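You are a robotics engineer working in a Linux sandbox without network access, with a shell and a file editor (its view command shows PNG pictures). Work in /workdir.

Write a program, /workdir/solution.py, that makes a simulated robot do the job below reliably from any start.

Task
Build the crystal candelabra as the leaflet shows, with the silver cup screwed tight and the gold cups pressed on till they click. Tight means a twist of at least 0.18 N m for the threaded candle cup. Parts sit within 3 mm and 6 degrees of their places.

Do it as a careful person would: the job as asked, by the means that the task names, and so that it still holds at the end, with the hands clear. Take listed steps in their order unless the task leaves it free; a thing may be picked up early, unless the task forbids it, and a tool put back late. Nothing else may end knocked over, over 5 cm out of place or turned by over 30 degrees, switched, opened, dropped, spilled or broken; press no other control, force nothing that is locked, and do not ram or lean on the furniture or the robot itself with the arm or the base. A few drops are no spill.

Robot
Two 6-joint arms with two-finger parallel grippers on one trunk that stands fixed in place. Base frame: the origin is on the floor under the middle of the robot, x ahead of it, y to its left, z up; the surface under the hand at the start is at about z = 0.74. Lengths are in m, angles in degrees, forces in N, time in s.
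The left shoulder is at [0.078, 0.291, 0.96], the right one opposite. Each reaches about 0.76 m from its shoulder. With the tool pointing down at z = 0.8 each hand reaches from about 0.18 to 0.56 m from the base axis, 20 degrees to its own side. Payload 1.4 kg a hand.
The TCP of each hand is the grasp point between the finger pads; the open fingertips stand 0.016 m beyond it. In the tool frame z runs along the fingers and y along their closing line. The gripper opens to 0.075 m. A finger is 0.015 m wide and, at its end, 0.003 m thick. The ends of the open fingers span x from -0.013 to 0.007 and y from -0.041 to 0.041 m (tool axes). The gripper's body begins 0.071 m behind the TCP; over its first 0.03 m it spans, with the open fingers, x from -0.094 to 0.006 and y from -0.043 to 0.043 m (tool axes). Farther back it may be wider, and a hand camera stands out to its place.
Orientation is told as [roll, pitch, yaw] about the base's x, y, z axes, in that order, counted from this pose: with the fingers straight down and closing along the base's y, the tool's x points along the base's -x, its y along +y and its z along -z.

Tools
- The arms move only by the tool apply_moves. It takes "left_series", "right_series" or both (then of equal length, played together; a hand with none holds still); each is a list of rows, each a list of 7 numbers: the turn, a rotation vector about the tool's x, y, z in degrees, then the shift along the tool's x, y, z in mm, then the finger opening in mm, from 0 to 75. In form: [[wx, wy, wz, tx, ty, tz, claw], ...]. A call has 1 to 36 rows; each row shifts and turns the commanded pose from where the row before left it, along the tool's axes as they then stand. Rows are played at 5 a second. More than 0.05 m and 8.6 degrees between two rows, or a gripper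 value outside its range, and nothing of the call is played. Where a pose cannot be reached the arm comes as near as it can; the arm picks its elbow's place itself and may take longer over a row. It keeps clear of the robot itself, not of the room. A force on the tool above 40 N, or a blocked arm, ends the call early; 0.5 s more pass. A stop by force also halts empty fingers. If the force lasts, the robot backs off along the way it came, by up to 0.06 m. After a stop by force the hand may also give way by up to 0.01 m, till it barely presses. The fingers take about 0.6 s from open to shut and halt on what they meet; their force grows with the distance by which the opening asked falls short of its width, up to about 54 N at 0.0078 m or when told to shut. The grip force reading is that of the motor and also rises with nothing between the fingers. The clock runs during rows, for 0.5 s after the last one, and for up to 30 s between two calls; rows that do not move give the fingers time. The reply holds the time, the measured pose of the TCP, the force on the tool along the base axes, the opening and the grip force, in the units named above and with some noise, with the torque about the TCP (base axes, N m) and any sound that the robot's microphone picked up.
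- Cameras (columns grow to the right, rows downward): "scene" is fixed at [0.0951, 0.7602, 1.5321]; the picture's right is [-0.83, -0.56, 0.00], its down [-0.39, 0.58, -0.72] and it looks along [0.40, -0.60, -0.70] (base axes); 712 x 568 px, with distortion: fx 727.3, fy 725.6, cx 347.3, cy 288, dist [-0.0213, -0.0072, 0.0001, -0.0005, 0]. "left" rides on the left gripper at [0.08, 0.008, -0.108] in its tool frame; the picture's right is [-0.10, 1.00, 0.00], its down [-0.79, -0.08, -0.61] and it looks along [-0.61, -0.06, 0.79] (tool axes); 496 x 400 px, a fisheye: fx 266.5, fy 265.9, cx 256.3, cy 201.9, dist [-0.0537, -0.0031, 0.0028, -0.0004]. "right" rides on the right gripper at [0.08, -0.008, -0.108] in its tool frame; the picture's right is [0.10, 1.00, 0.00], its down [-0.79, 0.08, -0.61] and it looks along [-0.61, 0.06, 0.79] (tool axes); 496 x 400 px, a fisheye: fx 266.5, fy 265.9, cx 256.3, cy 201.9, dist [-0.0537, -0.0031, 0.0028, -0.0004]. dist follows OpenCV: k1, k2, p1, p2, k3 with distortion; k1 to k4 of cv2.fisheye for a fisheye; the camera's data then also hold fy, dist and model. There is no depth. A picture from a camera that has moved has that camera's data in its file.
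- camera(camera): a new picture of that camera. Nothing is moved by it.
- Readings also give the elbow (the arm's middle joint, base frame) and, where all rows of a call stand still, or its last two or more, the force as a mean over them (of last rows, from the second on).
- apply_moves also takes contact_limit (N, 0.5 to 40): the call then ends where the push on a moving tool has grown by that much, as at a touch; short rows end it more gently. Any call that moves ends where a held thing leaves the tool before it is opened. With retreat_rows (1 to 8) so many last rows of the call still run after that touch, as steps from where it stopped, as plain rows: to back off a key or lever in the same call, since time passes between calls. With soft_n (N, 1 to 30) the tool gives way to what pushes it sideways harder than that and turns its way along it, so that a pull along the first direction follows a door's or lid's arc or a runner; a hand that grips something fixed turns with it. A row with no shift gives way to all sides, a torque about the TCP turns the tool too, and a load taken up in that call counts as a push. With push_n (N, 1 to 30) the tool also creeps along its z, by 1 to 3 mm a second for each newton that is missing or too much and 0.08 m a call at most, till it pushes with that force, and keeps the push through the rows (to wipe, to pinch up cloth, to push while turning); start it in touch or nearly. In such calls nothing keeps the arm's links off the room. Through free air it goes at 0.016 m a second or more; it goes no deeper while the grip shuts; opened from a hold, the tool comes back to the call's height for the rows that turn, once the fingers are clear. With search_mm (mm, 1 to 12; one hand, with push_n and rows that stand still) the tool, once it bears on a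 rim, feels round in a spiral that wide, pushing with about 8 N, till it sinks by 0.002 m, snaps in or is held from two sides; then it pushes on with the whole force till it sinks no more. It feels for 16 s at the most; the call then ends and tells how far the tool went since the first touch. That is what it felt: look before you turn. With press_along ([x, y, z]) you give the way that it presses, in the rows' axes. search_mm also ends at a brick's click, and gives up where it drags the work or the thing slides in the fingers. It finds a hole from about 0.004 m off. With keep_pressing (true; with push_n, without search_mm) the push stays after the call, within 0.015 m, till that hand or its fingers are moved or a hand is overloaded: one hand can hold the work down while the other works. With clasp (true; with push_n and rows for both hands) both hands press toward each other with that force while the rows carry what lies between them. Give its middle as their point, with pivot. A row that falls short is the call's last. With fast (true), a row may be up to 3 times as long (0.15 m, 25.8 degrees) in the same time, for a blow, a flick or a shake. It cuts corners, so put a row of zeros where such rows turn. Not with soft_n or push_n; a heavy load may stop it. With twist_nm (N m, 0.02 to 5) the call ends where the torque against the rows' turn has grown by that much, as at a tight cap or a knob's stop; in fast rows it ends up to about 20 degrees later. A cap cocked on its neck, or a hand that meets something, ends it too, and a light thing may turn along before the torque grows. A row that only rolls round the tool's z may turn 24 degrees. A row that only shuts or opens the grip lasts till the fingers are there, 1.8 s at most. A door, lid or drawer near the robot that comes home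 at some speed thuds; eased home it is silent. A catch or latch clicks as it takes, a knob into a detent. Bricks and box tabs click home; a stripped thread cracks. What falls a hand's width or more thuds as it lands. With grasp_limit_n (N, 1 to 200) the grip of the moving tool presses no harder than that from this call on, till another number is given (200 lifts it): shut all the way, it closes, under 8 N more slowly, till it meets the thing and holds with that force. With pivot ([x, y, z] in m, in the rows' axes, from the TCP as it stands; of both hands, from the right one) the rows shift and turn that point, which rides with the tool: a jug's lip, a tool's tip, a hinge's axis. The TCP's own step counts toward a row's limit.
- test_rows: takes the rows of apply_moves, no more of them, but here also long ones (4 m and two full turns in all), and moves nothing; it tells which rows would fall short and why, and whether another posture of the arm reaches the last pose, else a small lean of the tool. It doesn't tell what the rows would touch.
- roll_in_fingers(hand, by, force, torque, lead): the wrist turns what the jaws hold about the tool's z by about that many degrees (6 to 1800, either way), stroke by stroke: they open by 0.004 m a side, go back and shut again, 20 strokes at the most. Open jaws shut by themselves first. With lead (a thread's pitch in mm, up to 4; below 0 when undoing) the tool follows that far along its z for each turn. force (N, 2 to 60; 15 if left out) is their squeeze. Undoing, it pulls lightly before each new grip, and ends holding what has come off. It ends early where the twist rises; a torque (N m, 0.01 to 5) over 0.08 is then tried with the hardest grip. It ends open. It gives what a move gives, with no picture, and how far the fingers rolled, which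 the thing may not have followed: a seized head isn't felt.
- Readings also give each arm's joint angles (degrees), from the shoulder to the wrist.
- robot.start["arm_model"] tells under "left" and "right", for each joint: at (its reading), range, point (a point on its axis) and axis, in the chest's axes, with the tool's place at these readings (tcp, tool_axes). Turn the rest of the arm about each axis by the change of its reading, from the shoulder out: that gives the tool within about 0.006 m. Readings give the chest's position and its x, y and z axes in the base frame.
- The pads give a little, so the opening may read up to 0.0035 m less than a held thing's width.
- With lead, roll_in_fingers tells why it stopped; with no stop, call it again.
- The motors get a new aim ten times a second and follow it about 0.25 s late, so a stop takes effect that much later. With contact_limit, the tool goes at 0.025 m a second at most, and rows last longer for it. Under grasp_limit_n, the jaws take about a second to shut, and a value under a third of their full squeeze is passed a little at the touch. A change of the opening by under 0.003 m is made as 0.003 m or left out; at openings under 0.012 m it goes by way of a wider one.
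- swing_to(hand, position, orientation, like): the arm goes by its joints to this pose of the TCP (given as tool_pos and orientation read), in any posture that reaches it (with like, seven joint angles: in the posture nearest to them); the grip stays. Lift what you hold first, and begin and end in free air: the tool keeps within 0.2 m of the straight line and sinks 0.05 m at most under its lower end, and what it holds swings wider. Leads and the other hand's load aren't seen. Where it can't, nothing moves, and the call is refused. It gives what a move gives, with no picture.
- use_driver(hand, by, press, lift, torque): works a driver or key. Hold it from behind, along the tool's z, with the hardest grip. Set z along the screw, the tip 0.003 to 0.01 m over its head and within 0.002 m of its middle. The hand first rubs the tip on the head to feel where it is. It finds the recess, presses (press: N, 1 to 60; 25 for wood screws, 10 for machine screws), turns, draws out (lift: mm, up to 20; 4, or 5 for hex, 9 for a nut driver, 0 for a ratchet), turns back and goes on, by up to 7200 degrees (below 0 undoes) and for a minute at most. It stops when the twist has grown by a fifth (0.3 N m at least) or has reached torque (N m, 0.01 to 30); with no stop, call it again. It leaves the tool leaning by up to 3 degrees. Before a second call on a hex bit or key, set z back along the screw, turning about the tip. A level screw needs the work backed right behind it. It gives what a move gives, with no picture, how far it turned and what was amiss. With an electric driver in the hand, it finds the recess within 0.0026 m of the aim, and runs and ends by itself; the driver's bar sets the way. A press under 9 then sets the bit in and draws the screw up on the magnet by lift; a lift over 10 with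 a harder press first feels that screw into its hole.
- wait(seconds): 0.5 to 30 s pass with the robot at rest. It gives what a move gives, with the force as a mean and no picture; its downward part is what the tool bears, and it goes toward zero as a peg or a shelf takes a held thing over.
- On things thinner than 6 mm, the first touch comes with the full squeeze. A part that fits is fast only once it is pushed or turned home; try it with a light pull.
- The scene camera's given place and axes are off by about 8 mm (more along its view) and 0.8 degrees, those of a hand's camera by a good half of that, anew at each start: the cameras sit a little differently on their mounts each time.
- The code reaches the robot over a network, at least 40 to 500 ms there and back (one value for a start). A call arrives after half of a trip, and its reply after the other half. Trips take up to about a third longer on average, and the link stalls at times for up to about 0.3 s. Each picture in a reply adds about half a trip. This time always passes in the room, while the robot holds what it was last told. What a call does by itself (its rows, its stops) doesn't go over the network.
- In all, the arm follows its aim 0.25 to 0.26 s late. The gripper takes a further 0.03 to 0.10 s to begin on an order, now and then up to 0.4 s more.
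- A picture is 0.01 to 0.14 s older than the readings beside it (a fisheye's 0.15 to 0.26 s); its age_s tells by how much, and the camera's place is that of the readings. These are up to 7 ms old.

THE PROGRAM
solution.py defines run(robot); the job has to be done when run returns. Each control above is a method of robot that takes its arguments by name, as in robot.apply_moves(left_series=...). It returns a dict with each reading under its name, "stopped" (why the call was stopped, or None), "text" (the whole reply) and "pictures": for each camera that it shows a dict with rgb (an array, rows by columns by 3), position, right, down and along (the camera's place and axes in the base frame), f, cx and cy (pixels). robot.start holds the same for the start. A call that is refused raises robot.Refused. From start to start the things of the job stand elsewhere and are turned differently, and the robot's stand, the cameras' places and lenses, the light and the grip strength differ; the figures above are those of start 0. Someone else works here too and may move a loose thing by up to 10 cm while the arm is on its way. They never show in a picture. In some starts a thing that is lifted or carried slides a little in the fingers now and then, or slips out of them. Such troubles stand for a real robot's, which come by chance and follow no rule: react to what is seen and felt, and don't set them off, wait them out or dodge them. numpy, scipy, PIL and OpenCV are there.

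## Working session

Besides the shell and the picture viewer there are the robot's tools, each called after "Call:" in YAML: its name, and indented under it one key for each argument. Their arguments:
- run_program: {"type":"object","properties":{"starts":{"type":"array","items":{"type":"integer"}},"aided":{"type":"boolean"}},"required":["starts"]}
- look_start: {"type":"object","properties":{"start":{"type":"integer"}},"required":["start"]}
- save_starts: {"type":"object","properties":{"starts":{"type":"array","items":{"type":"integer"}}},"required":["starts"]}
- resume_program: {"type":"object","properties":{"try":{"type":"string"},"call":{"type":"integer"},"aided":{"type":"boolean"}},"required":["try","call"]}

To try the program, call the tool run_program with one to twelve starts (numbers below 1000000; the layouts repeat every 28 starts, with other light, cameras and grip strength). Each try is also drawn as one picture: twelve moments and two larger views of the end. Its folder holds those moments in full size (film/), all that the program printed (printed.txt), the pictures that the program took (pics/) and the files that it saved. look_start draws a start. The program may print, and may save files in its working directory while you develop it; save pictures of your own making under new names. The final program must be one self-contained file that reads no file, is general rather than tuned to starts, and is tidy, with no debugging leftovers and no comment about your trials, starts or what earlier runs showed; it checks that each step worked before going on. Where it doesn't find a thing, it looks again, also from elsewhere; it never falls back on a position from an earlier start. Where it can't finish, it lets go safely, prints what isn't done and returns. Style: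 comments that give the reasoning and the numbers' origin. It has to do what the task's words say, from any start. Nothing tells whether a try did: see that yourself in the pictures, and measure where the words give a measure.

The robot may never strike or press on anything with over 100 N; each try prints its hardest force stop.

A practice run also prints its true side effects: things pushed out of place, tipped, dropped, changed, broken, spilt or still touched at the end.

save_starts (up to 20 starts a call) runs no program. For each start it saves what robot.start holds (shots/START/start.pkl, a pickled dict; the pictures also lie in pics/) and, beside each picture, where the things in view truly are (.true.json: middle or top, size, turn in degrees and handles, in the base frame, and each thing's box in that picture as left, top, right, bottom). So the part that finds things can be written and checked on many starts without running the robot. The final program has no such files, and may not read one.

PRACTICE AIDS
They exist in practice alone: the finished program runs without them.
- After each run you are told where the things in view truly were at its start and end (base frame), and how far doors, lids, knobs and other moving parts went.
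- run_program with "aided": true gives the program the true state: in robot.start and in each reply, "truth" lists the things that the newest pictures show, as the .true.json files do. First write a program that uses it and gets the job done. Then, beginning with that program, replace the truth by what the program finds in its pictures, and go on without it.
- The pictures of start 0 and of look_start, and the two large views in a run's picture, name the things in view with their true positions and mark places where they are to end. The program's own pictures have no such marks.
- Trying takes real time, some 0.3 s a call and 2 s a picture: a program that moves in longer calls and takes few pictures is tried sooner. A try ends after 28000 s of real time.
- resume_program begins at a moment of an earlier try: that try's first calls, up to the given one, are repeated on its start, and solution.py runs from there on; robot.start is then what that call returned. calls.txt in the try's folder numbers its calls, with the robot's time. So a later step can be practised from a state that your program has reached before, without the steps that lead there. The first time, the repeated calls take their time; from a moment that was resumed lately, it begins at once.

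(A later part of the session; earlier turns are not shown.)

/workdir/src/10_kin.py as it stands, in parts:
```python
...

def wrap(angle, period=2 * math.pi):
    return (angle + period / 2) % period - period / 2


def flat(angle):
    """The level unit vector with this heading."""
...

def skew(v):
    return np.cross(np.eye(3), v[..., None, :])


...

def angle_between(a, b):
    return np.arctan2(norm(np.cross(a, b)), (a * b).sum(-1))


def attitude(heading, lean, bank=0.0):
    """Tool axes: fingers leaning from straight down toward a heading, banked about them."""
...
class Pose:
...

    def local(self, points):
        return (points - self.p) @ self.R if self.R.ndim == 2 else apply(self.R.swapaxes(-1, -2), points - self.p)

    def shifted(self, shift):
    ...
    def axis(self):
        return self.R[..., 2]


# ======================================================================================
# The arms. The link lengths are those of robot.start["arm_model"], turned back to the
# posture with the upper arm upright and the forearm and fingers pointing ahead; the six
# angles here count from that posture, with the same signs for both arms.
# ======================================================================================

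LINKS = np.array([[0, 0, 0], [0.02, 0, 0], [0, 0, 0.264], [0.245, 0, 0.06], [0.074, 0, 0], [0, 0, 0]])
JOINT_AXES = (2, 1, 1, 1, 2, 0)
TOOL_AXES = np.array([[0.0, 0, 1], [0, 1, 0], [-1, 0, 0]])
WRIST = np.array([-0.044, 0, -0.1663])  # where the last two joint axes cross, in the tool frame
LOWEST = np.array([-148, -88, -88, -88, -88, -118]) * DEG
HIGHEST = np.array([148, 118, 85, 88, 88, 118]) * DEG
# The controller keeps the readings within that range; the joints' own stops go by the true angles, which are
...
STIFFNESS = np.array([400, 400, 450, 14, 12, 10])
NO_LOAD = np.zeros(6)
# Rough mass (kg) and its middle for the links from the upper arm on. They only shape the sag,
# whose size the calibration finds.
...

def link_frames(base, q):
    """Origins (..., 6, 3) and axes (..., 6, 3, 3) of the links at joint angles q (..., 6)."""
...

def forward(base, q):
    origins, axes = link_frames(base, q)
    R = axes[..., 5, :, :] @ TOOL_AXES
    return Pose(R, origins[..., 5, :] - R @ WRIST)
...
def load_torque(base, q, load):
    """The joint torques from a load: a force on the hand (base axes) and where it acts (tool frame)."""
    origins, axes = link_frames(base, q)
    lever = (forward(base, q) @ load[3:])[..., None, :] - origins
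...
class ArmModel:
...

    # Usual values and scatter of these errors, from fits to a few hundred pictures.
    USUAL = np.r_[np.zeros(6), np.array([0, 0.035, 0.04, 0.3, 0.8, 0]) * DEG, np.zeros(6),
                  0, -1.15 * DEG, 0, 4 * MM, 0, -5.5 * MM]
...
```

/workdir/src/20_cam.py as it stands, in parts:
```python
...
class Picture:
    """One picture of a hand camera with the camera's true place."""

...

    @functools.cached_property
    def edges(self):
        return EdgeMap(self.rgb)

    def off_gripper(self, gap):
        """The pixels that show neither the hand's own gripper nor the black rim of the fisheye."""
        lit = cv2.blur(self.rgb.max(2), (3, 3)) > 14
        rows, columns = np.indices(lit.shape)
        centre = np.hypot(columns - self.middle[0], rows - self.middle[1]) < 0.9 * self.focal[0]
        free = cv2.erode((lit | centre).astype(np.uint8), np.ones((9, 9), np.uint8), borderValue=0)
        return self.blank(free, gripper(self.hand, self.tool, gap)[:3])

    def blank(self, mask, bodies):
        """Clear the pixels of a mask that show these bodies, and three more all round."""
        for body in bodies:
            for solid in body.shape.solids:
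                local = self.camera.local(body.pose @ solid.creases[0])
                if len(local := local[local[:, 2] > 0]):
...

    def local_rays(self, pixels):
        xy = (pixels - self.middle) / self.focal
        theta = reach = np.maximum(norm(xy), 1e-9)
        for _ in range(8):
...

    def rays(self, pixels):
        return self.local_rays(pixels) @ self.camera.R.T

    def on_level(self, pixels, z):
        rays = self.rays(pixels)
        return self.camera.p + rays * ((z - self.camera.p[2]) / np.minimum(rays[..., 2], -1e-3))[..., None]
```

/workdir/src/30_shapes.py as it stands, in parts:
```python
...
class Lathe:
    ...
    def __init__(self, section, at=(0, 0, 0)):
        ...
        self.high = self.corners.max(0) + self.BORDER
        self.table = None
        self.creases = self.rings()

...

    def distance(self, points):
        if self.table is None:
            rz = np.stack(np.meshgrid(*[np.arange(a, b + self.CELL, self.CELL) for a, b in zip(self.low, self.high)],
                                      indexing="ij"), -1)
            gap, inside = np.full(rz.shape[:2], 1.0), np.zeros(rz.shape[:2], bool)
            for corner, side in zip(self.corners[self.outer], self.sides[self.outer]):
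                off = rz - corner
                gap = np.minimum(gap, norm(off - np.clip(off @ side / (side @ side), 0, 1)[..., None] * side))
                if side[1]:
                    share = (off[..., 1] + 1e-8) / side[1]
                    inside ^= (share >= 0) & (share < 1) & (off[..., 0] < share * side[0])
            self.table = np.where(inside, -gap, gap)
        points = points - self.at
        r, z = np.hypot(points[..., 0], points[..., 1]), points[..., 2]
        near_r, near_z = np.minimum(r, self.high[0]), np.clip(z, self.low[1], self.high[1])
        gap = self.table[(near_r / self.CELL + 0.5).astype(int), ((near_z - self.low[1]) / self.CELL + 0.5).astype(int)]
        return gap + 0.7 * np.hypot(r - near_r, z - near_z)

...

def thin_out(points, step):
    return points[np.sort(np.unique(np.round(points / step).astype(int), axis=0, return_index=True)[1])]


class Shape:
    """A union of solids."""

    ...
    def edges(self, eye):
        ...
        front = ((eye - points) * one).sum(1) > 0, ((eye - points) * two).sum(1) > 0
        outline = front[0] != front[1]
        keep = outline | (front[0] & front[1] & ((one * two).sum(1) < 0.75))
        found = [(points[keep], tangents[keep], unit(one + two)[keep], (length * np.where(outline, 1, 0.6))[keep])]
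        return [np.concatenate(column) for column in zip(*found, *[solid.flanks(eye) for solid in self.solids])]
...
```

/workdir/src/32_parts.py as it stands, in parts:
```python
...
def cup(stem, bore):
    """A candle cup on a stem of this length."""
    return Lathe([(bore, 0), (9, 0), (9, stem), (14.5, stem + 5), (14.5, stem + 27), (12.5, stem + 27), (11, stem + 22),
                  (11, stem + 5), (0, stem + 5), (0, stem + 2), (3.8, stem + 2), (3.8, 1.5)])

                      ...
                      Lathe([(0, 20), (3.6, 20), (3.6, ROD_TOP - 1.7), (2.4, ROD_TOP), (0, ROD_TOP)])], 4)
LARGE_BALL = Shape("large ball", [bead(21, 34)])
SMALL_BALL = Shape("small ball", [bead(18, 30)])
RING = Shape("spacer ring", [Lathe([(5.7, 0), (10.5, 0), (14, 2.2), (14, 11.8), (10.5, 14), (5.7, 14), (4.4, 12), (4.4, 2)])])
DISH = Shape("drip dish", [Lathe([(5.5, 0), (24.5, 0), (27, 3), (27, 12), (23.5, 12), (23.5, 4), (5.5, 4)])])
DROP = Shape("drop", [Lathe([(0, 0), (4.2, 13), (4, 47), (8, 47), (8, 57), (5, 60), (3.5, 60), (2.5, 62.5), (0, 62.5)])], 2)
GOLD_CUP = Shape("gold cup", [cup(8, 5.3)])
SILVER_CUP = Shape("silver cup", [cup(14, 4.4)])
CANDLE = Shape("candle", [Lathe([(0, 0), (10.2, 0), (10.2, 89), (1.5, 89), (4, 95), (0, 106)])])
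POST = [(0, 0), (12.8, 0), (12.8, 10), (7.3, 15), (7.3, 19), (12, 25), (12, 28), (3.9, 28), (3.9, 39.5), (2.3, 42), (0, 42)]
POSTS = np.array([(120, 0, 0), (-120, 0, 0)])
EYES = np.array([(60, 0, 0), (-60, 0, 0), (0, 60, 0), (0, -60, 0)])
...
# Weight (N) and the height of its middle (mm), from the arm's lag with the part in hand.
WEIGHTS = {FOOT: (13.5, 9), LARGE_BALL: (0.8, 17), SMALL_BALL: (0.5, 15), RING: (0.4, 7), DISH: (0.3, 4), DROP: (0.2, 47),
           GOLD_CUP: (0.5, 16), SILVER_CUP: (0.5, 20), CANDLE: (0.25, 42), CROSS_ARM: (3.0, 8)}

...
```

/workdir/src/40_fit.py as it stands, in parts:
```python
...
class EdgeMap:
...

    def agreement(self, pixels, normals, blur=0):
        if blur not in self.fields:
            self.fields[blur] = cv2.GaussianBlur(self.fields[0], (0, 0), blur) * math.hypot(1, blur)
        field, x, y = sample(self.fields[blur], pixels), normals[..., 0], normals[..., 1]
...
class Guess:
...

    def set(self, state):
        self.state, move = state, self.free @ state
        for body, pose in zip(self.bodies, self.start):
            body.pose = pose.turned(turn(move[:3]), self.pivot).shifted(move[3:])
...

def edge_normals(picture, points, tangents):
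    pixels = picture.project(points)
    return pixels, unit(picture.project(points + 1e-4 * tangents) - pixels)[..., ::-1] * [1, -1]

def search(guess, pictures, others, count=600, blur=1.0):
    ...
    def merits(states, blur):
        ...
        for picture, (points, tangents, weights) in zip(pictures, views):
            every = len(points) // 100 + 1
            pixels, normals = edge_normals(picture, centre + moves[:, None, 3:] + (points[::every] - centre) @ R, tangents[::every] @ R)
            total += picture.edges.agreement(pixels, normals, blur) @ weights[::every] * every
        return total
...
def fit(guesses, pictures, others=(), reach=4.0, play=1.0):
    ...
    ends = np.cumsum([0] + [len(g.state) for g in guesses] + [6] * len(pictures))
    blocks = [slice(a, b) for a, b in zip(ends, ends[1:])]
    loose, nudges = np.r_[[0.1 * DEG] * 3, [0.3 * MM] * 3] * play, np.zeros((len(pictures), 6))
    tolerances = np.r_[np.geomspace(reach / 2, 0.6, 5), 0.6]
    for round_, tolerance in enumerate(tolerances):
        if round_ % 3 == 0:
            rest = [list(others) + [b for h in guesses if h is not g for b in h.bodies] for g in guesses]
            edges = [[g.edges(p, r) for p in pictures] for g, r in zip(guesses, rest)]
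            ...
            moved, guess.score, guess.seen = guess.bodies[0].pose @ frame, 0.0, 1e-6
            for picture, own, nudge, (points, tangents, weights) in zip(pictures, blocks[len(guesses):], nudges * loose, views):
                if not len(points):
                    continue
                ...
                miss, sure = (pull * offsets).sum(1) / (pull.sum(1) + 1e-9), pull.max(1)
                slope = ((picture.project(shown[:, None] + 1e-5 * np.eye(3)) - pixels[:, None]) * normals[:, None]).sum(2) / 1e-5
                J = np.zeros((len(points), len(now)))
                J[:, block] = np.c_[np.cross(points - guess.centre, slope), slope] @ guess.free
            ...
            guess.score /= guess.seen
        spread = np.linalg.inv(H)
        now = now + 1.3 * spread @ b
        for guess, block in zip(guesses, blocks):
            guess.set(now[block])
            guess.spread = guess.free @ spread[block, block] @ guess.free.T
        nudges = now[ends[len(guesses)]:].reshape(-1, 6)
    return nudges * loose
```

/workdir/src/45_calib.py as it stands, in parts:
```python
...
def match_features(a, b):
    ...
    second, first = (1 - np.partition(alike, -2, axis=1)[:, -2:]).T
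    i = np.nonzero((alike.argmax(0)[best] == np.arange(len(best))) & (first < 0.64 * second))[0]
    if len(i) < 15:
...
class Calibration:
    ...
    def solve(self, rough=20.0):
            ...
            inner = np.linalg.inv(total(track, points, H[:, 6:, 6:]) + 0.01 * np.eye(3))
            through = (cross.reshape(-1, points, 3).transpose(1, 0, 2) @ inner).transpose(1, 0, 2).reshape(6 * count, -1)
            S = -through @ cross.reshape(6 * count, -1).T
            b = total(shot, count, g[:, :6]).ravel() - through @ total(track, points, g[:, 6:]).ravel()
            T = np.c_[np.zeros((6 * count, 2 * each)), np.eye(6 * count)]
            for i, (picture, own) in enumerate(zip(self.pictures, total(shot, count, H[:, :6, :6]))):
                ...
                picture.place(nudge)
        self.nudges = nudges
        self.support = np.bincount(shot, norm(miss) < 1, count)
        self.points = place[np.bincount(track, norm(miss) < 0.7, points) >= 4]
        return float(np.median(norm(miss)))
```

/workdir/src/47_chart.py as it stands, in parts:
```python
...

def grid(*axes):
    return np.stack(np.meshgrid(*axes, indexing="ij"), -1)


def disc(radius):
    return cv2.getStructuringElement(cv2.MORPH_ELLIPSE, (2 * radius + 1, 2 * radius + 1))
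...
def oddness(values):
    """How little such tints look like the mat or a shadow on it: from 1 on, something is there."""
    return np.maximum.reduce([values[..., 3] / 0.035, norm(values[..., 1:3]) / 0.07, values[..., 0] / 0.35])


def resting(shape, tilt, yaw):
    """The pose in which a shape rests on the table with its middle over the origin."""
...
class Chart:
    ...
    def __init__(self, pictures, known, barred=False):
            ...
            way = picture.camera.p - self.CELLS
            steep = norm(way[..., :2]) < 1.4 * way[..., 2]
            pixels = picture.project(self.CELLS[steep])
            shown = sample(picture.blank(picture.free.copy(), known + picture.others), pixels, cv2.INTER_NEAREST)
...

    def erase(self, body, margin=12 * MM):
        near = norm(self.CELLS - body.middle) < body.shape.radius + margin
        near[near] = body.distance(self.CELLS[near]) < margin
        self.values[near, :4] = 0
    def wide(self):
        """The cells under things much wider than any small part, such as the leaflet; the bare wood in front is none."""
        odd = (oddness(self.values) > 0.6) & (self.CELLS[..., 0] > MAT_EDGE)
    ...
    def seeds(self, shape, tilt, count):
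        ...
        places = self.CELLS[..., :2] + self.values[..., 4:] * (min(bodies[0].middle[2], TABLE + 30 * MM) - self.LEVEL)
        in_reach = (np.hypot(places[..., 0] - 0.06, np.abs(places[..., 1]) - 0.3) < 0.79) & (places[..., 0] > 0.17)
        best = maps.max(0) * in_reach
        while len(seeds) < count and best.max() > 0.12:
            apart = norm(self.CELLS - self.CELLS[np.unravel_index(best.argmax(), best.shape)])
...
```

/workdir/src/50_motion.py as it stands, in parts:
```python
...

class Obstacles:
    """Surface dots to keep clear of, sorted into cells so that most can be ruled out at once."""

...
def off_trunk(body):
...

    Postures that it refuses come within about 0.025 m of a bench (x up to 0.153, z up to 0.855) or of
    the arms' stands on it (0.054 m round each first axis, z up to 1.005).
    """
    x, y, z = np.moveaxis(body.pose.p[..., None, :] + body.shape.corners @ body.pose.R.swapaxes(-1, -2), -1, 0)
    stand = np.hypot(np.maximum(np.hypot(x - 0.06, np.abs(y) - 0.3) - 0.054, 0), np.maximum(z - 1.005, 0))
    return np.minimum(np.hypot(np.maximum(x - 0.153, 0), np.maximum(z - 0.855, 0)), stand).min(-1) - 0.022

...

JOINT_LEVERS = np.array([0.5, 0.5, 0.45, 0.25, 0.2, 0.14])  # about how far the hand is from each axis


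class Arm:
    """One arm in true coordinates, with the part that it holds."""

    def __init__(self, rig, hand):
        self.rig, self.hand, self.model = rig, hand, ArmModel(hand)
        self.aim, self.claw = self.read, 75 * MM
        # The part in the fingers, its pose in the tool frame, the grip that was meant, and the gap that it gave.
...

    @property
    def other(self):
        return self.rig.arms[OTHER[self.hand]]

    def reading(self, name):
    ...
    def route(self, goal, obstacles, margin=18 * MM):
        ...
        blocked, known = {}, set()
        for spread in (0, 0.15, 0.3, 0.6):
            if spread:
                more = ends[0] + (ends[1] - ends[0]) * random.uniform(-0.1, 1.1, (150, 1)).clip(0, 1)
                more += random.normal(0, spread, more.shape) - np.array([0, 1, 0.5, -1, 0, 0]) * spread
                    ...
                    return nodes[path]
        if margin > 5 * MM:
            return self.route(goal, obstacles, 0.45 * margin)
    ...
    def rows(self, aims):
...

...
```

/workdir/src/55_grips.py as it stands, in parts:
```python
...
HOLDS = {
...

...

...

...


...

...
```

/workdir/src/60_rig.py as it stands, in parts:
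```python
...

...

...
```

```bash
cd /workdir; python3 - <<'P'
import sys; sys.path.insert(0,'tmp')
from ed import edit
edit('55_grips.py',
("""        cost = ((skew_ / (45 * DEG)) ** 2 + (slope / (30 * DEG)) ** 2 + shallow**2 + (8 * MM / spare) ** 2)[live]
""","""        cost = ((skew_ / (45 * DEG)) ** 2 + (slope / (30 * DEG)) ** 2 + shallow**2 + (8 * MM / spare) ** 2)[live]
        cost += (lift / (9 * MM)) ** 2
"""))
edit('64_handle.py',
("""            arm.claw = reach.opening + (reach.grip.width - reach.opening) * share
""","""            # Under 12 mm the gripper would first open wider.
            arm.claw = max(reach.opening + (reach.grip.width - reach.opening) * share, 12.5 * MM)
"""),
("""            raise Trouble(f"the fingers shut to {arm.gap / MM:.1f} mm on the {part}")
        part.host = None""","""            # A pinch that fails has at least turned the part, so the same posture may do next time.
            raise (Trouble if reach.grip.square else Surprise)(f"the fingers shut to {arm.gap / MM:.1f} mm on the {part}")
        part.host = None"""),
('''def meetings(giver, tool, width, puts):
    """Ways for the other hand to take over a part that is held at `tool` (in the part's frame): cost, grip, tool pose."""
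''','''def meetings(giver, tool, width, puts, least):
    """Ways for the other hand to take over a part that is held at `tool` (in the part's frame): cost, grip, tool pose.

    The fingers of the two hands stay at least this far apart.
    """
'''),
("for put in puts[:40]:","for put in puts:"),
("np.nonzero(clear > 3 * MM)[0]","np.nonzero(clear > least)[0]"),
("crowding(clear, 3 * MM)\n","crowding(clear, least)\n"),
("meetings(giver, giver.in_hand.inv(), giver.gap, puts)[:60]","meetings(giver, giver.in_hand.inv(), giver.gap, puts, 2.5 * MM)[:60]"))
edit('66_seat.py',
("meetings(arm, reach.grip.tool, reach.grip.width, puts[arm.other])[:1]]","meetings(arm, reach.grip.tool, reach.grip.width, puts[arm.other][:40], 4.5 * MM)[:1]]"))
P
cd tmp; export OMP_NUM_THREADS=1 OPENBLAS_NUM_THREADS=1; cat > t13.py <<'P'
from fake import *
from t12 import show
for run,ck in [('046_start18',8),('046_start18',13),('047_start23',14),('047_start23',15),('046_start17',14),('046_start20',5),('046_start20',6),('046_start21',16)]:
    rig=fake(run,ck=ck);seat=rig.seat(ck);t=time.time()
    plan=rig.plan(rig.loose(seat.shape),seat.entered())
    if not plan: print(run,ck,None);continue
    r=plan[1];print(run,ck,seat.shape.name,'total %.1f'%plan[0],r.arm.hand,r.grip.pitch,r.grip.place[2],r.grip.spot,'handover',plan[2] and len(plan[2]),round(time.time()-t,1))
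    if plan[2]:
        for least in (2.5,4.5,6,8):
            t=time.time();m=meetings(r.arm,r.grip.tool,r.grip.width,plan[2],least*MM);print('    ',least,len(m),m and (round(m[0][0],1),m[0][1].pitch,m[0][1].place[2]),round(time.time()-t,1))
P
python3 t13.py
```

```text
046_start18 8 None
046_start18 13 silver cup total 5.2 left 126 0.007 [0.   0.   0.01] handover 45 3.3
     2.5 1118 (np.float64(0.5), 36, np.float64(0.031)) 0.3
     4.5 850 (np.float64(0.5), 36, np.float64(0.031)) 0.3
     6 620 (np.float64(0.5), 36, np.float64(0.031)) 0.2
     8 235 (np.float64(0.6), 36, np.float64(0.031)) 0.2
047_start23 14 gold cup total 6.6 left -36 0.025 [0.   0.   0.01] handover None 4.0
047_start23 15 None
046_start17 14 gold cup total 4.2 left 126 0.025 [0.   0.   0.01] handover 51 3.3
     2.5 16 (np.float64(1.8), 36, np.float64(0.025)) 0.2
     4.5 2 (np.float64(2.1), 36, np.float64(0.025)) 0.2
     6 0 [] 0.1
     8 0 [] 0.1
046_start20 5 drop total 2.5 right -36 0.0525 [0.   0.   0.01] handover None 1.6
046_start20 6 drop total 3.2 left 84 0.0525 [0.   0.   0.01] handover None 2.2
046_start21 16 candle total 0.1 right 42 0.066 [-0.  0.  0.] handover None 1.1
```

```bash
cd /workdir; sed -i 's/puts\[arm.other\]\[:40\], 4.5 \* MM/puts[arm.other][:40], 3.8 * MM/' src/66_seat.py; sed -i 's/giver.gap, puts, 2.5 \* MM/giver.gap, puts, 2.2 * MM/' src/64_handle.py; cd tmp; export OMP_NUM_THREADS=1 OPENBLAS_NUM_THREADS=1; sed -i 's/for least in (2.5,4.5,6,8)/for least in (2.2,3.8,4.5)/' t13.py; python3 t13.py; cat > t14.py <<'P'
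from fake import *
for run,n in [('046_start18',426),('046_start18',615),('047_start23',782),('046_start17',699)]:
    rig=fake(run,n);arm,=[a for a in rig.arms.values() if a.held];seat=rig.seat(len(rig.build))
    puts=ways_to_put(arm.other,seat.entered(),rig.obstacles())
    print(run,n,len(puts),[len(meetings(arm,arm.in_hand.inv(),arm.gap,puts,l*MM)) for l in (1,1.5,2.2,3,3.8)])
P
python3 t14.py
```

```text
046_start18 8 None
046_start18 13 silver cup total 5.2 left 126 0.007 [0.   0.   0.01] handover 45 3.3
     2.2 1164 (np.float64(0.5), 36, np.float64(0.031)) 0.3
     3.8 969 (np.float64(0.5), 36, np.float64(0.031)) 0.3
     4.5 850 (np.float64(0.5), 36, np.float64(0.031)) 0.2
047_start23 14 gold cup total 4.4 right -78 0.025 [0.   0.   0.01] handover 103 4.0
     2.2 28 (np.float64(1.8), 24, np.float64(0.025)) 0.4
     3.8 2 (np.float64(2.0), 24, np.float64(0.025)) 0.3
     4.5 0 [] 0.3
047_start23 15 gold cup total 6.6 right 120 0.025 [0.   0.   0.01] handover 78 1.6
     2.2 22 (np.float64(1.6), 24, np.float64(0.025)) 0.2
     3.8 4 (np.float64(1.6), 24, np.float64(0.025)) 0.2
     4.5 0 [] 0.2
046_start17 14 gold cup total 3.8 left 126 0.025 [0.   0.   0.01] handover 51 3.2
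     2.2 20 (np.float64(1.8), 36, np.float64(0.025)) 0.2
     3.8 4 (np.float64(1.8), 36, np.float64(0.025)) 0.2
     4.5 2 (np.float64(2.1), 36, np.float64(0.025)) 0.2
046_start20 5 drop total 2.5 right -36 0.0525 [0.   0.   0.01] handover None 1.6
046_start20 6 drop total 3.2 left 84 0.0525 [0.   0.   0.01] handover None 2.2
046_start21 16 candle total 0.1 right 42 0.066 [-0.  0.  0.] handover None 1.1
046_start18 426 100 [98, 84, 22, 6, 0]
046_start18 615 100 [21, 13, 7, 0, 0]
047_start23 782 103 [36, 16, 10, 0, 0]
046_start17 699 51 [21, 14, 9, 2, 0]
```

```bash
cd /workdir; cp -r src old/src_ctx12; for n in 100 110 120 130; do echo $n $(cat src/[0-9]*.py | awk -v n=$n 'length>n' | wc -l); done; which pyflakes pylint black ruff flake8; python3 -c "import pyflakes" ; python3 --version; python3 - <<'P'
import ast,glob,re,collections
s=''.join(open(f).read() for f in sorted(glob.glob('src/[0-9]*.py')))
t=ast.parse(s);names=collections.Counter(re.findall(r'[A-Za-z_]\w*',s))
for n in ast.walk(t):
    if isinstance(n,(ast.FunctionDef,ast.ClassDef)) and names[n.name]<2: print('unused def',n.name)
    if isinstance(n,ast.Attribute) and isinstance(n.ctx,ast.Store) and names[n.attr]<2: print('unused attr',n.attr)
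    if isinstance(n,ast.Name) and isinstance(n.ctx,ast.Store) and names[n.id]<2: print('unused name',n.id)
P
```

```text
100 345
110 171
120 56
130 6
Python 3.13.15
unused def wrap
unused def angle_between
unused def __matmul__
unused def __getitem__
unused def on_level
unused def __str__
unused attr supportwhich: no pyflakes in (/usr/local/sbin:/usr/local/bin:/usr/sbin:/usr/bin:/sbin:/bin)
which: no pylint in (/usr/local/sbin:/usr/local/bin:/usr/sbin:/usr/bin:/sbin:/bin)
which: no black in (/usr/local/sbin:/usr/local/bin:/usr/sbin:/usr/bin:/sbin:/bin)
which: no ruff in (/usr/local/sbin:/usr/local/bin:/usr/sbin:/usr/bin:/sbin:/bin)
which: no flake8 in (/usr/local/sbin:/usr/local/bin:/usr/sbin:/usr/bin:/sbin:/bin)
Traceback (most recent call last):
  File "<string>", line 1, in <module>
    import pyflakes
ModuleNotFoundError: No module named 'pyflakes'
```

```bash
cd /workdir; awk 'length>120 {print FILENAME":"FNR}' src/[0-9]*.py | sed 's/src\///' | awk -F: '{a[$1]=a[$1]" "$2} END {for (k in a) print k, a[k]}' | sort
```

```text
32_parts.py  23 25 29 43
40_fit.py  113 146 156
45_calib.py  95
47_chart.py  85
50_motion.py  188
55_grips.py  20 24 51 71 100 128 150
60_rig.py  26 39 60 111 120
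62_survey.py  13 22 70 88 94 139 144 149 215
64_handle.py  28 71 131 142 143 148 153 209 210 216 221 224
66_seat.py  36 44 61 174 269 323
70_build.py  11 48 52 53 54 71 243
```

```bash
cd /workdir; cat > src/00_head.py <<'P'
"""Builds the crystal candelabra of the leaflet with both arms and their hand cameras.

1. Both hands photograph the table. The points that the pictures share calibrate the arms, whose readings are
   some degrees off, and the parts are found by fitting their known shapes to the pictures' edges.
2. The foot is stood on a site where both hands can work on it.
3. Each part is taken, passed to the other hand if only that can seat it, lined up over its seat under the eyes
   of both cameras, lowered, and looked at again once it is let go. The silver cup is screwed down until the
   twist is reached, and each gold cup is pressed until its click is heard.
4. A step that fails is begun anew, after a search for whatever has slipped or has been moved.

The classes build on each other: Rig (arms and known things), Surveyor, Handler, Fitter, Builder.
"""
import collections
import functools
import math

import cv2
import numpy as np
from scipy import ndimage
from scipy.sparse.csgraph import dijkstra
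from scipy.spatial import ConvexHull, cKDTree
from scipy.spatial.distance import cdist
from scipy.spatial.transform import Rotation
P
python3 - <<'P'
import sys; sys.path.insert(0,'tmp')
from ed import edit
edit('10_kin.py',
('''def wrap(angle, period=2 * math.pi):
    return (angle + period / 2) % period - period / 2


''','''def grid(*axes):
    return np.stack(np.meshgrid(*axes, indexing="ij"), -1)


'''),
('''def angle_between(a, b):
    return np.arctan2(norm(np.cross(a, b)), (a * b).sum(-1))


''',''),
('''def skew(v):
''','''def skew(v):
    """The matrix of the cross product with v."""
'''),
('''        return self.R[..., 2]

''','''        return self.R[..., 2]


def spun(angles):
    """Turns about a thing's own axis."""
    return Pose(about(2, angles), np.zeros(3))


def placed(place):
    return Pose(np.eye(3), place)

'''),
('''    def local(self, points):
''','''    def local(self, points):
        """The points in this pose's own frame."""
'''),
('''LOWEST = np.array([-148, -88, -88, -88, -88, -118]) * DEG
''','''# The joints' ranges as the controller keeps them: 2 degrees inside the stated ones.
LOWEST = np.array([-148, -88, -88, -88, -88, -118]) * DEG
'''),
('''NO_LOAD = np.zeros(6)
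''','''NO_LOAD = np.zeros(6)  # a load is a force on the hand (base axes) and the point where it acts (tool frame)
'''),
('''    """The joint torques from a load: a force on the hand (base axes) and where it acts (tool frame)."""
''',''),
('''def link_frames(base, q):''','''def from_shoulder(points):
    """The level distance of points from the nearer arm's first axis."""
    x, y, _ = stated_base("left").p
    return np.hypot(points[..., 0] - x, np.abs(points[..., 1]) - y)


def link_frames(base, q):'''),
('''def forward(base, q):
''','''def forward(base, q):
    """The tool's pose at joint angles q."""
'''),
('''    # Usual values and scatter of these errors, from fits to a few hundred pictures.
''','''    # Their usual values and their scatter: the task gives 2 to 6 degrees at the fingertips, nearly all of it from
    # the three soft wrist joints, and some 5 mm and half a degree for a camera.
'''))
edit('20_cam.py',
('''
    def rays(self, pixels):
        return self.local_rays(pixels) @ self.camera.R.T

    def on_level(self, pixels, z):
        rays = self.rays(pixels)
        return self.camera.p + rays * ((z - self.camera.p[2]) / np.minimum(rays[..., 2], -1e-3))[..., None]
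''',''),
('''    """One picture of a hand camera with the camera's true place."""''','''    """One picture of a hand camera with the camera's true place; `others` are the bodies of the other arm."""'''),
('''    def local_rays(self, pixels):
''','''    def local_rays(self, pixels):
        """The lines of sight through pixels, in the camera's own axes."""
'''))
edit('30_shapes.py',
('''    def distance(self, points):
        if self.table is None:
            rz = np.stack(np.meshgrid(*[np.arange(a, b + self.CELL, self.CELL) for a, b in zip(self.low, self.high)],
                                      indexing="ij"), -1)
            gap, inside = np.full(rz.shape[:2], 1.0), np.zeros(rz.shape[:2], bool)
            for corner, side in zip(self.corners[self.outer], self.sides[self.outer]):
                off = rz - corner
                gap = np.minimum(gap, norm(off - np.clip(off @ side / (side @ side), 0, 1)[..., None] * side))
                if side[1]:
                    share = (off[..., 1] + 1e-8) / side[1]
                    inside ^= (share >= 0) & (share < 1) & (off[..., 0] < share * side[0])
            self.table = np.where(inside, -gap, gap)
        points = points - self.at
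''','''    @functools.cached_property
    def table(self):
        """The signed distance from the section, over radius and height."""
        rz = grid(*[np.arange(a, b + self.CELL, self.CELL) for a, b in zip(self.low, self.high)])
        gap, inside = np.full(rz.shape[:2], 1.0), np.zeros(rz.shape[:2], bool)
        for corner, side in zip(self.corners[self.outer], self.sides[self.outer]):
            off = rz - corner
            gap = np.minimum(gap, norm(off - np.clip(off @ side / (side @ side), 0, 1)[..., None] * side))
            if side[1]:
                share = (off[..., 1] + 1e-8) / side[1]
                inside ^= (share >= 0) & (share < 1) & (off[..., 0] < share * side[0])
        return np.where(inside, -gap, gap)

    def distance(self, points):
        """Signed distance; beyond the table's border it is told rather too short than too long."""
        points = points - self.at
'''),
("        self.table = None\n",""),
('''        gap = self.table[(near_r / self.CELL + 0.5).astype(int), ((near_z - self.low[1]) / self.CELL + 0.5).astype(int)]
        return gap + 0.7''','''        row, column = (near_r / self.CELL + 0.5).astype(int), ((near_z - self.low[1]) / self.CELL + 0.5).astype(int)
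        return self.table[row, column] + 0.7'''),
('''def thin_out(points, step):
''','''def thin_out(points, step):
    """One of the points for each cell of this size."""
'''),
('''    """A union of solids."""''','''    """A union of solids, with dots on its surface about `step` mm apart."""'''),
('''        outline = front[0] != front[1]
''','''        outline = front[0] != front[1]
        # A crease between two lit faces shows from some 40 degrees on, and less clearly than an outline.
'''))
edit('32_parts.py',
('''LARGE_BALL = Shape''','''LARGE_BALL = Shape'''),
('''RING = Shape("spacer ring", [Lathe([(5.7, 0), (10.5, 0), (14, 2.2), (14, 11.8), (10.5, 14), (5.7, 14), (4.4, 12), (4.4, 2)])])
''','''RING = Shape("spacer ring", [Lathe([(5.7, 0), (10.5, 0), (14, 2.2), (14, 11.8), (10.5, 14), (5.7, 14), (4.4, 12),
                                    (4.4, 2)])])
'''),
('''(5, 60), (3.5, 60), (2.5, 62.5), (0, 62.5)])], 2)''','''(5, 60), (3.5, 60), (2.5, 62.5),
                             (0, 62.5)])], 2)'''),
('''POST = [(0, 0), (12.8, 0), (12.8, 10), (7.3, 15), (7.3, 19), (12, 25), (12, 28), (3.9, 28), (3.9, 39.5), (2.3, 42), (0, 42)]
''','''# The cross arm has a post with a peg at either end, and four eyes for the drops.
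POST = [(0, 0), (12.8, 0), (12.8, 10), (7.3, 15), (7.3, 19), (12, 25), (12, 28), (3.9, 28), (3.9, 39.5), (2.3, 42),
        (0, 42)]
'''),
('''WEIGHTS = {FOOT: (13.5, 9), LARGE_BALL: (0.8, 17), SMALL_BALL: (0.5, 15), RING: (0.4, 7), DISH: (0.3, 4), DROP: (0.2, 47),
           GOLD_CUP:''','''WEIGHTS = {FOOT: (13.5, 9), LARGE_BALL: (0.8, 17), SMALL_BALL: (0.5, 15), RING: (0.4, 7), DISH: (0.3, 4),
           DROP: (0.2, 47), GOLD_CUP:'''),
('''(stem + 27), (12.5''' if False else '''    return Lathe([(bore, 0), (9, 0), (9, stem), (14.5, stem + 5), (14.5, stem + 27), (12.5, stem + 27), (11, stem + 22),
                  (11, stem + 5),''','''    return Lathe([(bore, 0), (9, 0), (9, stem), (14.5, stem + 5), (14.5, stem + 27), (12.5, stem + 27),
                  (11, stem + 22), (11, stem + 5),'''))
edit('40_fit.py',
('''            pixels, normals = edge_normals(picture, centre + moves[:, None, 3:] + (points[::every] - centre) @ R, tangents[::every] @ R)
''','''            moved = centre + moves[:, None, 3:] + (points[::every] - centre) @ R
            pixels, normals = edge_normals(picture, moved, tangents[::every] @ R)
'''),
('''            every = len(points) // 100 + 1
''','''            every = len(points) // 100 + 1  # a hundred points a picture are enough here
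'''),
('''            for picture, own, nudge, (points, tangents, weights) in zip(pictures, blocks[len(guesses):], nudges * loose, views):
''','''            for picture, own, nudge, (points, tangents, weights) in zip(pictures, cameras, nudges * loose, views):
'''),
('''    blocks = [slice(a, b) for a, b in zip(ends, ends[1:])]
''','''    blocks = [slice(a, b) for a, b in zip(ends, ends[1:])]
    cameras = blocks[len(guesses):]
'''),
('''                slope = ((picture.project(shown[:, None] + 1e-5 * np.eye(3)) - pixels[:, None]) * normals[:, None]).sum(2) / 1e-5
''','''                beside = picture.project(shown[:, None] + 1e-5 * np.eye(3))
                slope = ((beside - pixels[:, None]) * normals[:, None]).sum(2) / 1e-5
'''),
('''        spread = np.linalg.inv(H)
        now = now + 1.3 * spread @ b
''','''        now = now + 1.3 * np.linalg.solve(H, b)  # a little over the step, since the pull of an edge falls short
'''),
('''            guess.spread = guess.free @ spread[block, block] @ guess.free.T
''',''),
('''    return nudges * loose
''',''),
('''        if round_ % 3 == 0:
''','''        if round_ % 3 == 0:  # which edges show changes little from round to round
'''),
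('''def edge_normals(picture, points, tangents):
''','''def edge_normals(picture, points, tangents):
    """Where edge points lie in the picture, and the directions across the edges there."""
'''),
('''    def agreement(self, pixels, normals, blur=0):
''','''    def agreement(self, pixels, normals, blur=0):
        """How well the picture, within about `blur` pixels, shows edges with these normals."""
'''),
('''    def set(self, state):
''','''    def set(self, state):
        """Move the bodies by so many sigmas of each freedom."""
'''))
edit('45_calib.py',
('''        self.nudges = nudges
        self.support = np.bincount(shot, norm(miss) < 1, count)
        self.points = place[np.bincount(track, norm(miss) < 0.7, points) >= 4]
        return float(np.median(norm(miss)))

''','''        # With the right errors, half of the points are met within some 0.3 pixels.
        if np.median(norm(miss)) > 1.5:
            raise Trouble("the pictures do not agree on the arms' errors")
'''),
('''            through = (cross.reshape(-1, points, 3).transpose(1, 0, 2) @ inner).transpose(1, 0, 2).reshape(6 * count, -1)
''','''            through = (cross.reshape(-1, points, 3).swapaxes(0, 1) @ inner).swapaxes(0, 1).reshape(6 * count, -1)
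'''),
('''            T = np.c_[np.zeros''','''            # Those follow from the errors of the picture's arm and from its own play.
            T = np.c_[np.zeros'''),
('''    i = np.nonzero((alike.argmax(0)''','''    # Lowe's ratio test of 0.8, on squared distances.
    i = np.nonzero((alike.argmax(0)'''))
edit('47_chart.py',
('''def grid(*axes):
    return np.stack(np.meshgrid(*axes, indexing="ij"), -1)


''',''),
('''        """The cells under things much wider than any small part, such as the leaflet; the bare wood in front is none."""''',
 '''        """The cells of the mat under things wider than any small part (76 mm or more), such as the leaflet."""'''),
('''        in_reach = (np.hypot(places[..., 0] - 0.06, np.abs(places[..., 1]) - 0.3) < 0.79) & (places[..., 0] > 0.17)
        best = maps.max(0) * in_reach
''','''        best = maps.max(0) * ((from_shoulder(places) < 0.79) & (places[..., 0] > 0.17))  # within the arms' reach
'''),
('''    """How little such tints look like the mat or a shadow on it: from 1 on, something is there."""
''','''    """How little such tints look like the mat or a shadow on it: from 1 on, something is there.

    Each bound lies just over what the mat's own grain and the soft edges of shadows give.
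    """
'''),
('''    def erase(self, body, margin=12 * MM):
''','''    def erase(self, body, margin=12 * MM):
        """Make the chart show bare mat where a known body is."""
'''),
('''            steep = norm(way[..., :2]) < 1.4 * way[..., 2]
''','''            steep = norm(way[..., :2]) < 1.4 * way[..., 2]  # flatter views smear a thing over the cells behind it
'''))
edit('50_motion.py',
('''        return [[*np.r_[rotvec(last.R.T @ aim.R) / DEG, last.local(aim.p) / MM].tolist(), float(np.clip(self.claw / MM, 0, 75))]
''','''        claw = float(np.clip(self.claw, 0, WIDE_OPEN) / MM)
        return [[*np.r_[rotvec(last.R.T @ aim.R) / DEG, last.local(aim.p) / MM].tolist(), claw]
'''),
('''JOINT_LEVERS = np.array([0.5, 0.5, 0.45, 0.25, 0.2, 0.14])  # about how far the hand is from each axis


''',''),
('''class Obstacles:
''','''JOINT_LEVERS = np.array([0.5, 0.5, 0.45, 0.25, 0.2, 0.14])  # about how far the hand is from each axis
WIDE_OPEN = 75 * MM


class Obstacles:
'''),
("self.read, 75 * MM","self.read, WIDE_OPEN"),
('''    Postures that it refuses come within about 0.025 m of a bench (x up to 0.153, z up to 0.855) or of
    the arms' stands on it (0.054 m round each first axis, z up to 1.005).
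''','''    It keeps about 0.025 m from a bench (x up to 0.153, z up to 0.855) and from the arms' stands on
    that (0.054 m round each first axis, z up to 1.005).
'''),
('''    x, y, z = np.moveaxis(body.pose.p[..., None, :] + body.shape.corners @ body.pose.R.swapaxes(-1, -2), -1, 0)
    stand = np.hypot(np.maximum(np.hypot(x - 0.06, np.abs(y) - 0.3) - 0.054, 0), np.maximum(z - 1.005, 0))
''','''    corners = body.pose.p[..., None, :] + body.shape.corners @ body.pose.R.swapaxes(-1, -2)
    x, z = corners[..., 0], corners[..., 2]
    stand = np.hypot(np.maximum(from_shoulder(corners) - 0.054, 0), np.maximum(z - 1.005, 0))
'''),
('''    @property
    def read(self):
''','''    @property
    def read(self):
        """The tool's pose as the motors tell it."""
'''),
('''    @property
    def q(self):
''','''    @property
    def q(self):
        """The true joint angles."""
'''),
('''        for spread in (0, 0.15, 0.3, 0.6):
            if spread:
''','''        for spread in (0, 0.15, 0.3, 0.6):
            if spread:  # more postures, scattered round the straight way and rather above it
'''),
('''        if margin > 5 * MM:
''','''        if margin > 5 * MM:  # the calibrated arm is good to some 3 mm
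'''),
('''        ramp = int(norm(load[:3] - self.load[:3]) / 3)
''','''        ramp = int(norm(load[:3] - self.load[:3]) / 3)  # 3 N a row
'''),
('''        for some in (aims[first:first + 36] for first in range(0, len(aims), 36)):
''','''        for some in (aims[first:first + 36] for first in range(0, len(aims), 36)):  # a call takes 36 rows
'''))
edit('55_grips.py',
('''    FOOT: [((0, 0, 138), 7, 0, True)], LARGE_BALL: [((0, 0, 17), 41, 0, True)], SMALL_BALL: [((0, 0, 15), 35, 0, True)],
    RING: [((0, 0, 8), 27.5, 0, True)], DISH: [((0, 0, 8.5), 53.6, 0, True)],
''','''    FOOT: [((0, 0, 138), 7, 0, True)],
    LARGE_BALL: [((0, 0, 17), 41, 0, True)],
    SMALL_BALL: [((0, 0, 15), 35, 0, True)],
    RING: [((0, 0, 8), 27.5, 0, True)],
    DISH: [((0, 0, 8.5), 53.6, 0, True)],
'''),
('''((0, -32, 8), 11, -90, True), ((-32''','''((0, -32, 8), 11, -90, True),
                ((-32'''),
('''PINCHES = {DROP: [(52, 53, 16, 35), (18, 40, 8.4, 50), (27, 36, 8.4, 80)], LARGE_BALL: [(16, 22, 41, 33)],
           SMALL_BALL: [(14, 19, 35, 33)], RING: [(6, 9, 27.5, 15)], DISH: [(7, 9, 53.6, 8)], CANDLE: [(30, 75, 20.4, 25)],
           GOLD_CUP: [(18, 30, 29, 40)], SILVER_CUP: [(24, 36, 29, 40)]}''',
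'''PINCHES = {DROP: [(52, 53, 16, 35), (18, 40, 8.4, 50), (27, 36, 8.4, 80)], LARGE_BALL: [(16, 22, 41, 33)],
           SMALL_BALL: [(14, 19, 35, 33)], RING: [(6, 9, 27.5, 15)], DISH: [(7, 9, 53.6, 8)],
           CANDLE: [(30, 75, 20.4, 25)], GOLD_CUP: [(18, 30, 29, 40)], SILVER_CUP: [(24, 36, 29, 40)]}'''),
('''    R, place, spot = attitude(heading * DEG, pitch * DEG), np.array(place) * MM, np.array([spot[0], 0, spot[1]]) * MM
''','''    R, place, spot = attitude(heading * DEG, pitch * DEG), np.array(place) * MM, np.array([spot[0], 0, spot[1]]) * MM
'''),
('''    grips = (square_grip(hold, pitch, *spot) for hold in HOLDS[shape] for pitch in range(-180, 180, 6) for spot in PAD_SPOTS)
''','''    grips = (square_grip(hold, pitch, *spot)
             for hold in HOLDS[shape] for pitch in range(-180, 180, 6) for spot in PAD_SPOTS)
'''),
('''    """A cost for a tool pose in a pocket, such as under the cross arm: by the narrows on the best straight way into the open."""''',
 '''    """A cost for a tool pose in a pocket, such as under the cross arm, by the narrows on the best way out."""'''),
('''    cost[todo] += np.where(np.minimum(*over[:2]) > 0.99 * FLOOR, crowding(over[2]) + crowding(over[3] - 2 * MM), np.inf)
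''','''    cost[todo] += crowding(over[2]) + crowding(over[3] - 2 * MM)
    cost[todo[np.minimum(*over[:2]) < 0.99 * FLOOR]] = np.inf
'''),
('''        ways = 0 * back + 30 * MM * UP if putting else 40 * MM * unit(np.concatenate([UP + back, 0 * back + UP, back], 1))
''','''        up = np.broadcast_to(UP, back.shape)
        ways = 30 * MM * up if putting else 40 * MM * unit(np.concatenate([up + back, up, back], 1))
'''),
('''    cost += 3 * np.exp(-(cdist''','''    cost += 3 * np.exp(-(cdist'''),
('''    """How an arm can grip a part where it is, or is to be put, cheapest first; `costs` maps the grips to try to theirs."""''',
 '''    """How an arm can grip a part where it is or is to be put, cheapest first; `costs` has the grips to try."""'''),
('''    tools = part.pose @ Pose(about(2, spins), np.zeros(3)) @''','''    tools = part.pose @ spun(spins) @'''),
('''    cost = np.array(list(costs.values()))[kind] + 3 * np.abs(tools.R[:, 2, 1])
''','''    cost = np.array(list(costs.values()))[kind] + 3 * np.abs(tools.R[:, 2, 1])  # the fingers should close level
'''),
("(10 if putting else 15) * MM, 75 * MM)","(10 if putting else 15) * MM, WIDE_OPEN)"),
("np.minimum(opening[live], 75 * MM)","np.minimum(opening[live], WIDE_OPEN)"),
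('''        if best and round_ % 2:
            numbers = (chosen + random.normal(0, 0.03, (10000, 8)) * random.uniform(0.2, 1.5, (10000, 1))).clip(0, 0.999)
''','''        if best and round_ % 2:  # every other round stays near the best so far
            scatter = random.normal(0, 0.03, (10000, 8)) * random.uniform(0.2, 1.5, (10000, 1))
            numbers = (chosen + scatter).clip(0, 0.999)
'''),
('''    rows, best = np.array(PINCHES[part.shape], float), None
''','''    rows, best, chosen = np.array(PINCHES[part.shape], float), None, None
'''),
('''        skew_, slope = np.abs''','''        slant, slope = np.abs'''),
("((skew_ < most)","((slant < most)"),
("np.sin(skew_)) / np.cos(skew_)","np.sin(slant)) / np.cos(slant)"),
("((skew_ / (45","((slant / (45"),
('''def cheapest(options):
''','''def cheapest(options):
    """The option whose first entry, its cost, is least; None if there is none."""
'''),
('''def square_grip(hold, pitch, spot, cost):
''','''def square_grip(hold, pitch, spot, cost):
    """The grip on one of a part's holds with this pitch (degrees) and spot of the pads (mm)."""
'''))
edit('60_rig.py',
('''        """Dots as high as a tall thing stands, over all the places that it may have been moved to (by up to 0.1 m)."""
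        top = max((place @ part.shape.hull)[:, 2].max() for part, place in self.riders + [(self, Pose(np.eye(3), 0 * UP))])
''','''        """Dots as high as a tall thing stands, over all the places that it may have been moved to (0.1 m away)."""
        top = max((place @ part.shape.hull)[:, 2].max() for part, place in self.riders + [(self, placed(0 * UP))])
'''),
('''        self.parts, self.lost, self.clutter, self.heard = [], [], np.zeros((0, 3)), ""
        self.at_rest, self.attempt = False, None  # the latter: the arm and the posture last chosen for a grip
        self.random = np.random.default_rng(0)  # one stream for all searches, so that a second try differs from the first
''','''        self.parts, self.lost = [], []
        self.clutter = np.zeros((0, 3))  # surface dots of all else that stands on the table
        self.heard, self.at_rest = "", False
        self.attempt = None  # the arm and the posture last chosen for a grip
        self.random = np.random.default_rng(0)  # one stream for all searches, so that a second try differs
'''),
('''        """A picture is up to 0.26 s older than the readings that place it, and an arm still creeps when its call ends."""''',
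 '''        """Let the arms stop creeping, since a picture is up to 0.26 s older than the readings that place it."""'''),
('''    def lose(self, part):
''','''    def lose(self, part):
        """Count a part, with all that it bears, as no longer known."""
'''),
('''    def regain(self, part, pose, host=None):
''','''    def regain(self, part, pose, host=None):
        """Count a lost part as found at this pose."""
'''),
('''    def park(self, arm):
''','''    def park(self, arm):
        """Take an arm to its own side, high over the table and clear of the work."""
'''),
('''        near = Obstacles([body.dots() for body in arm.other.bodies()])
        if not arm.other.held and min(near.gap(body, 0.03).min() for body in arm.bodies(postures, cargo=arm.cargo)) < 0.02:
''','''        near = Obstacles([body.dots() for body in arm.other.bodies()])
        gap = min(near.gap(body, 0.03).min() for body in arm.bodies(postures, cargo=arm.cargo))
        if gap < 0.02 and not arm.other.held:
'''),
('''        """Take an arm to where its camera sees a spot from some distance; `merit` rates the directions toward the camera."""''',
 '''        """Take an arm to the best of many random places from which its camera sees a spot.

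        `merit` rates the directions toward the camera and `far` bounds its distance. The bodies in `hiding`
        must leave most of `spots` in sight, and the arm stays clear of those in `keep_off` too.
        """'''),
('''        obstacles, spots, failed = self.obstacles(arm, more=keep_off), np.array([spot] if spots is None else spots), []
''','''        obstacles, spots, failed = self.obstacles(arm, more=keep_off), np.array([spot] if spots is None else spots), []
'''),
('''    def call(self, control, **arguments):
''','''    def call(self, control, **arguments):
        """Use a control of the robot and keep its readings; returns why it was stopped, if it was."""
'''))
edit('62_survey.py',
('''(-27, 30, -25, 77, -1, 37), (-45, 12, 5, 30, -5, 10), (-7, 17, 4, 78, 24, 65), (2, 27, -20, 78, 0, 60),
                   (-29, 51, -52, 48, -2, 110), (1, 42, -38, 56, -1, 110),''','''(-27, 30, -25, 77, -1, 37), (-45, 12, 5, 30, -5, 10), (-7, 17, 4, 78, 24, 65),
                   (2, 27, -20, 78, 0, 60), (-29, 51, -52, 48, -2, 110), (1, 42, -38, 56, -1, 110),'''),
('''RING: (90,), GOLD_CUP: (67, 0, 180), SILVER_CUP: (0, 180),
          CANDLE''','''RING: (90,), GOLD_CUP: (67, 0, 180),
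          SILVER_CUP: (0, 180), CANDLE'''),
("arm.claw = 75 * MM","arm.claw = WIDE_OPEN"),
('''        """Fit a resting part again where it was: True if it is there, False if not, None if too few pixels of edge show."""
        family = self.family(part)
        others, close = self.others(*family), min(norm(picture.camera.p - part.middle) for picture in pictures) < 0.35
''','''        """Fit a resting part where it was: True if it is there, False if not, None if too few pixels of edge show."""
        family = self.family(part)
        others, close = self.others(*family), min(norm(picture.camera.p - part.middle) for picture in pictures) < 0.35
'''),
('''        guess.set(guess.state * bool(there and close))
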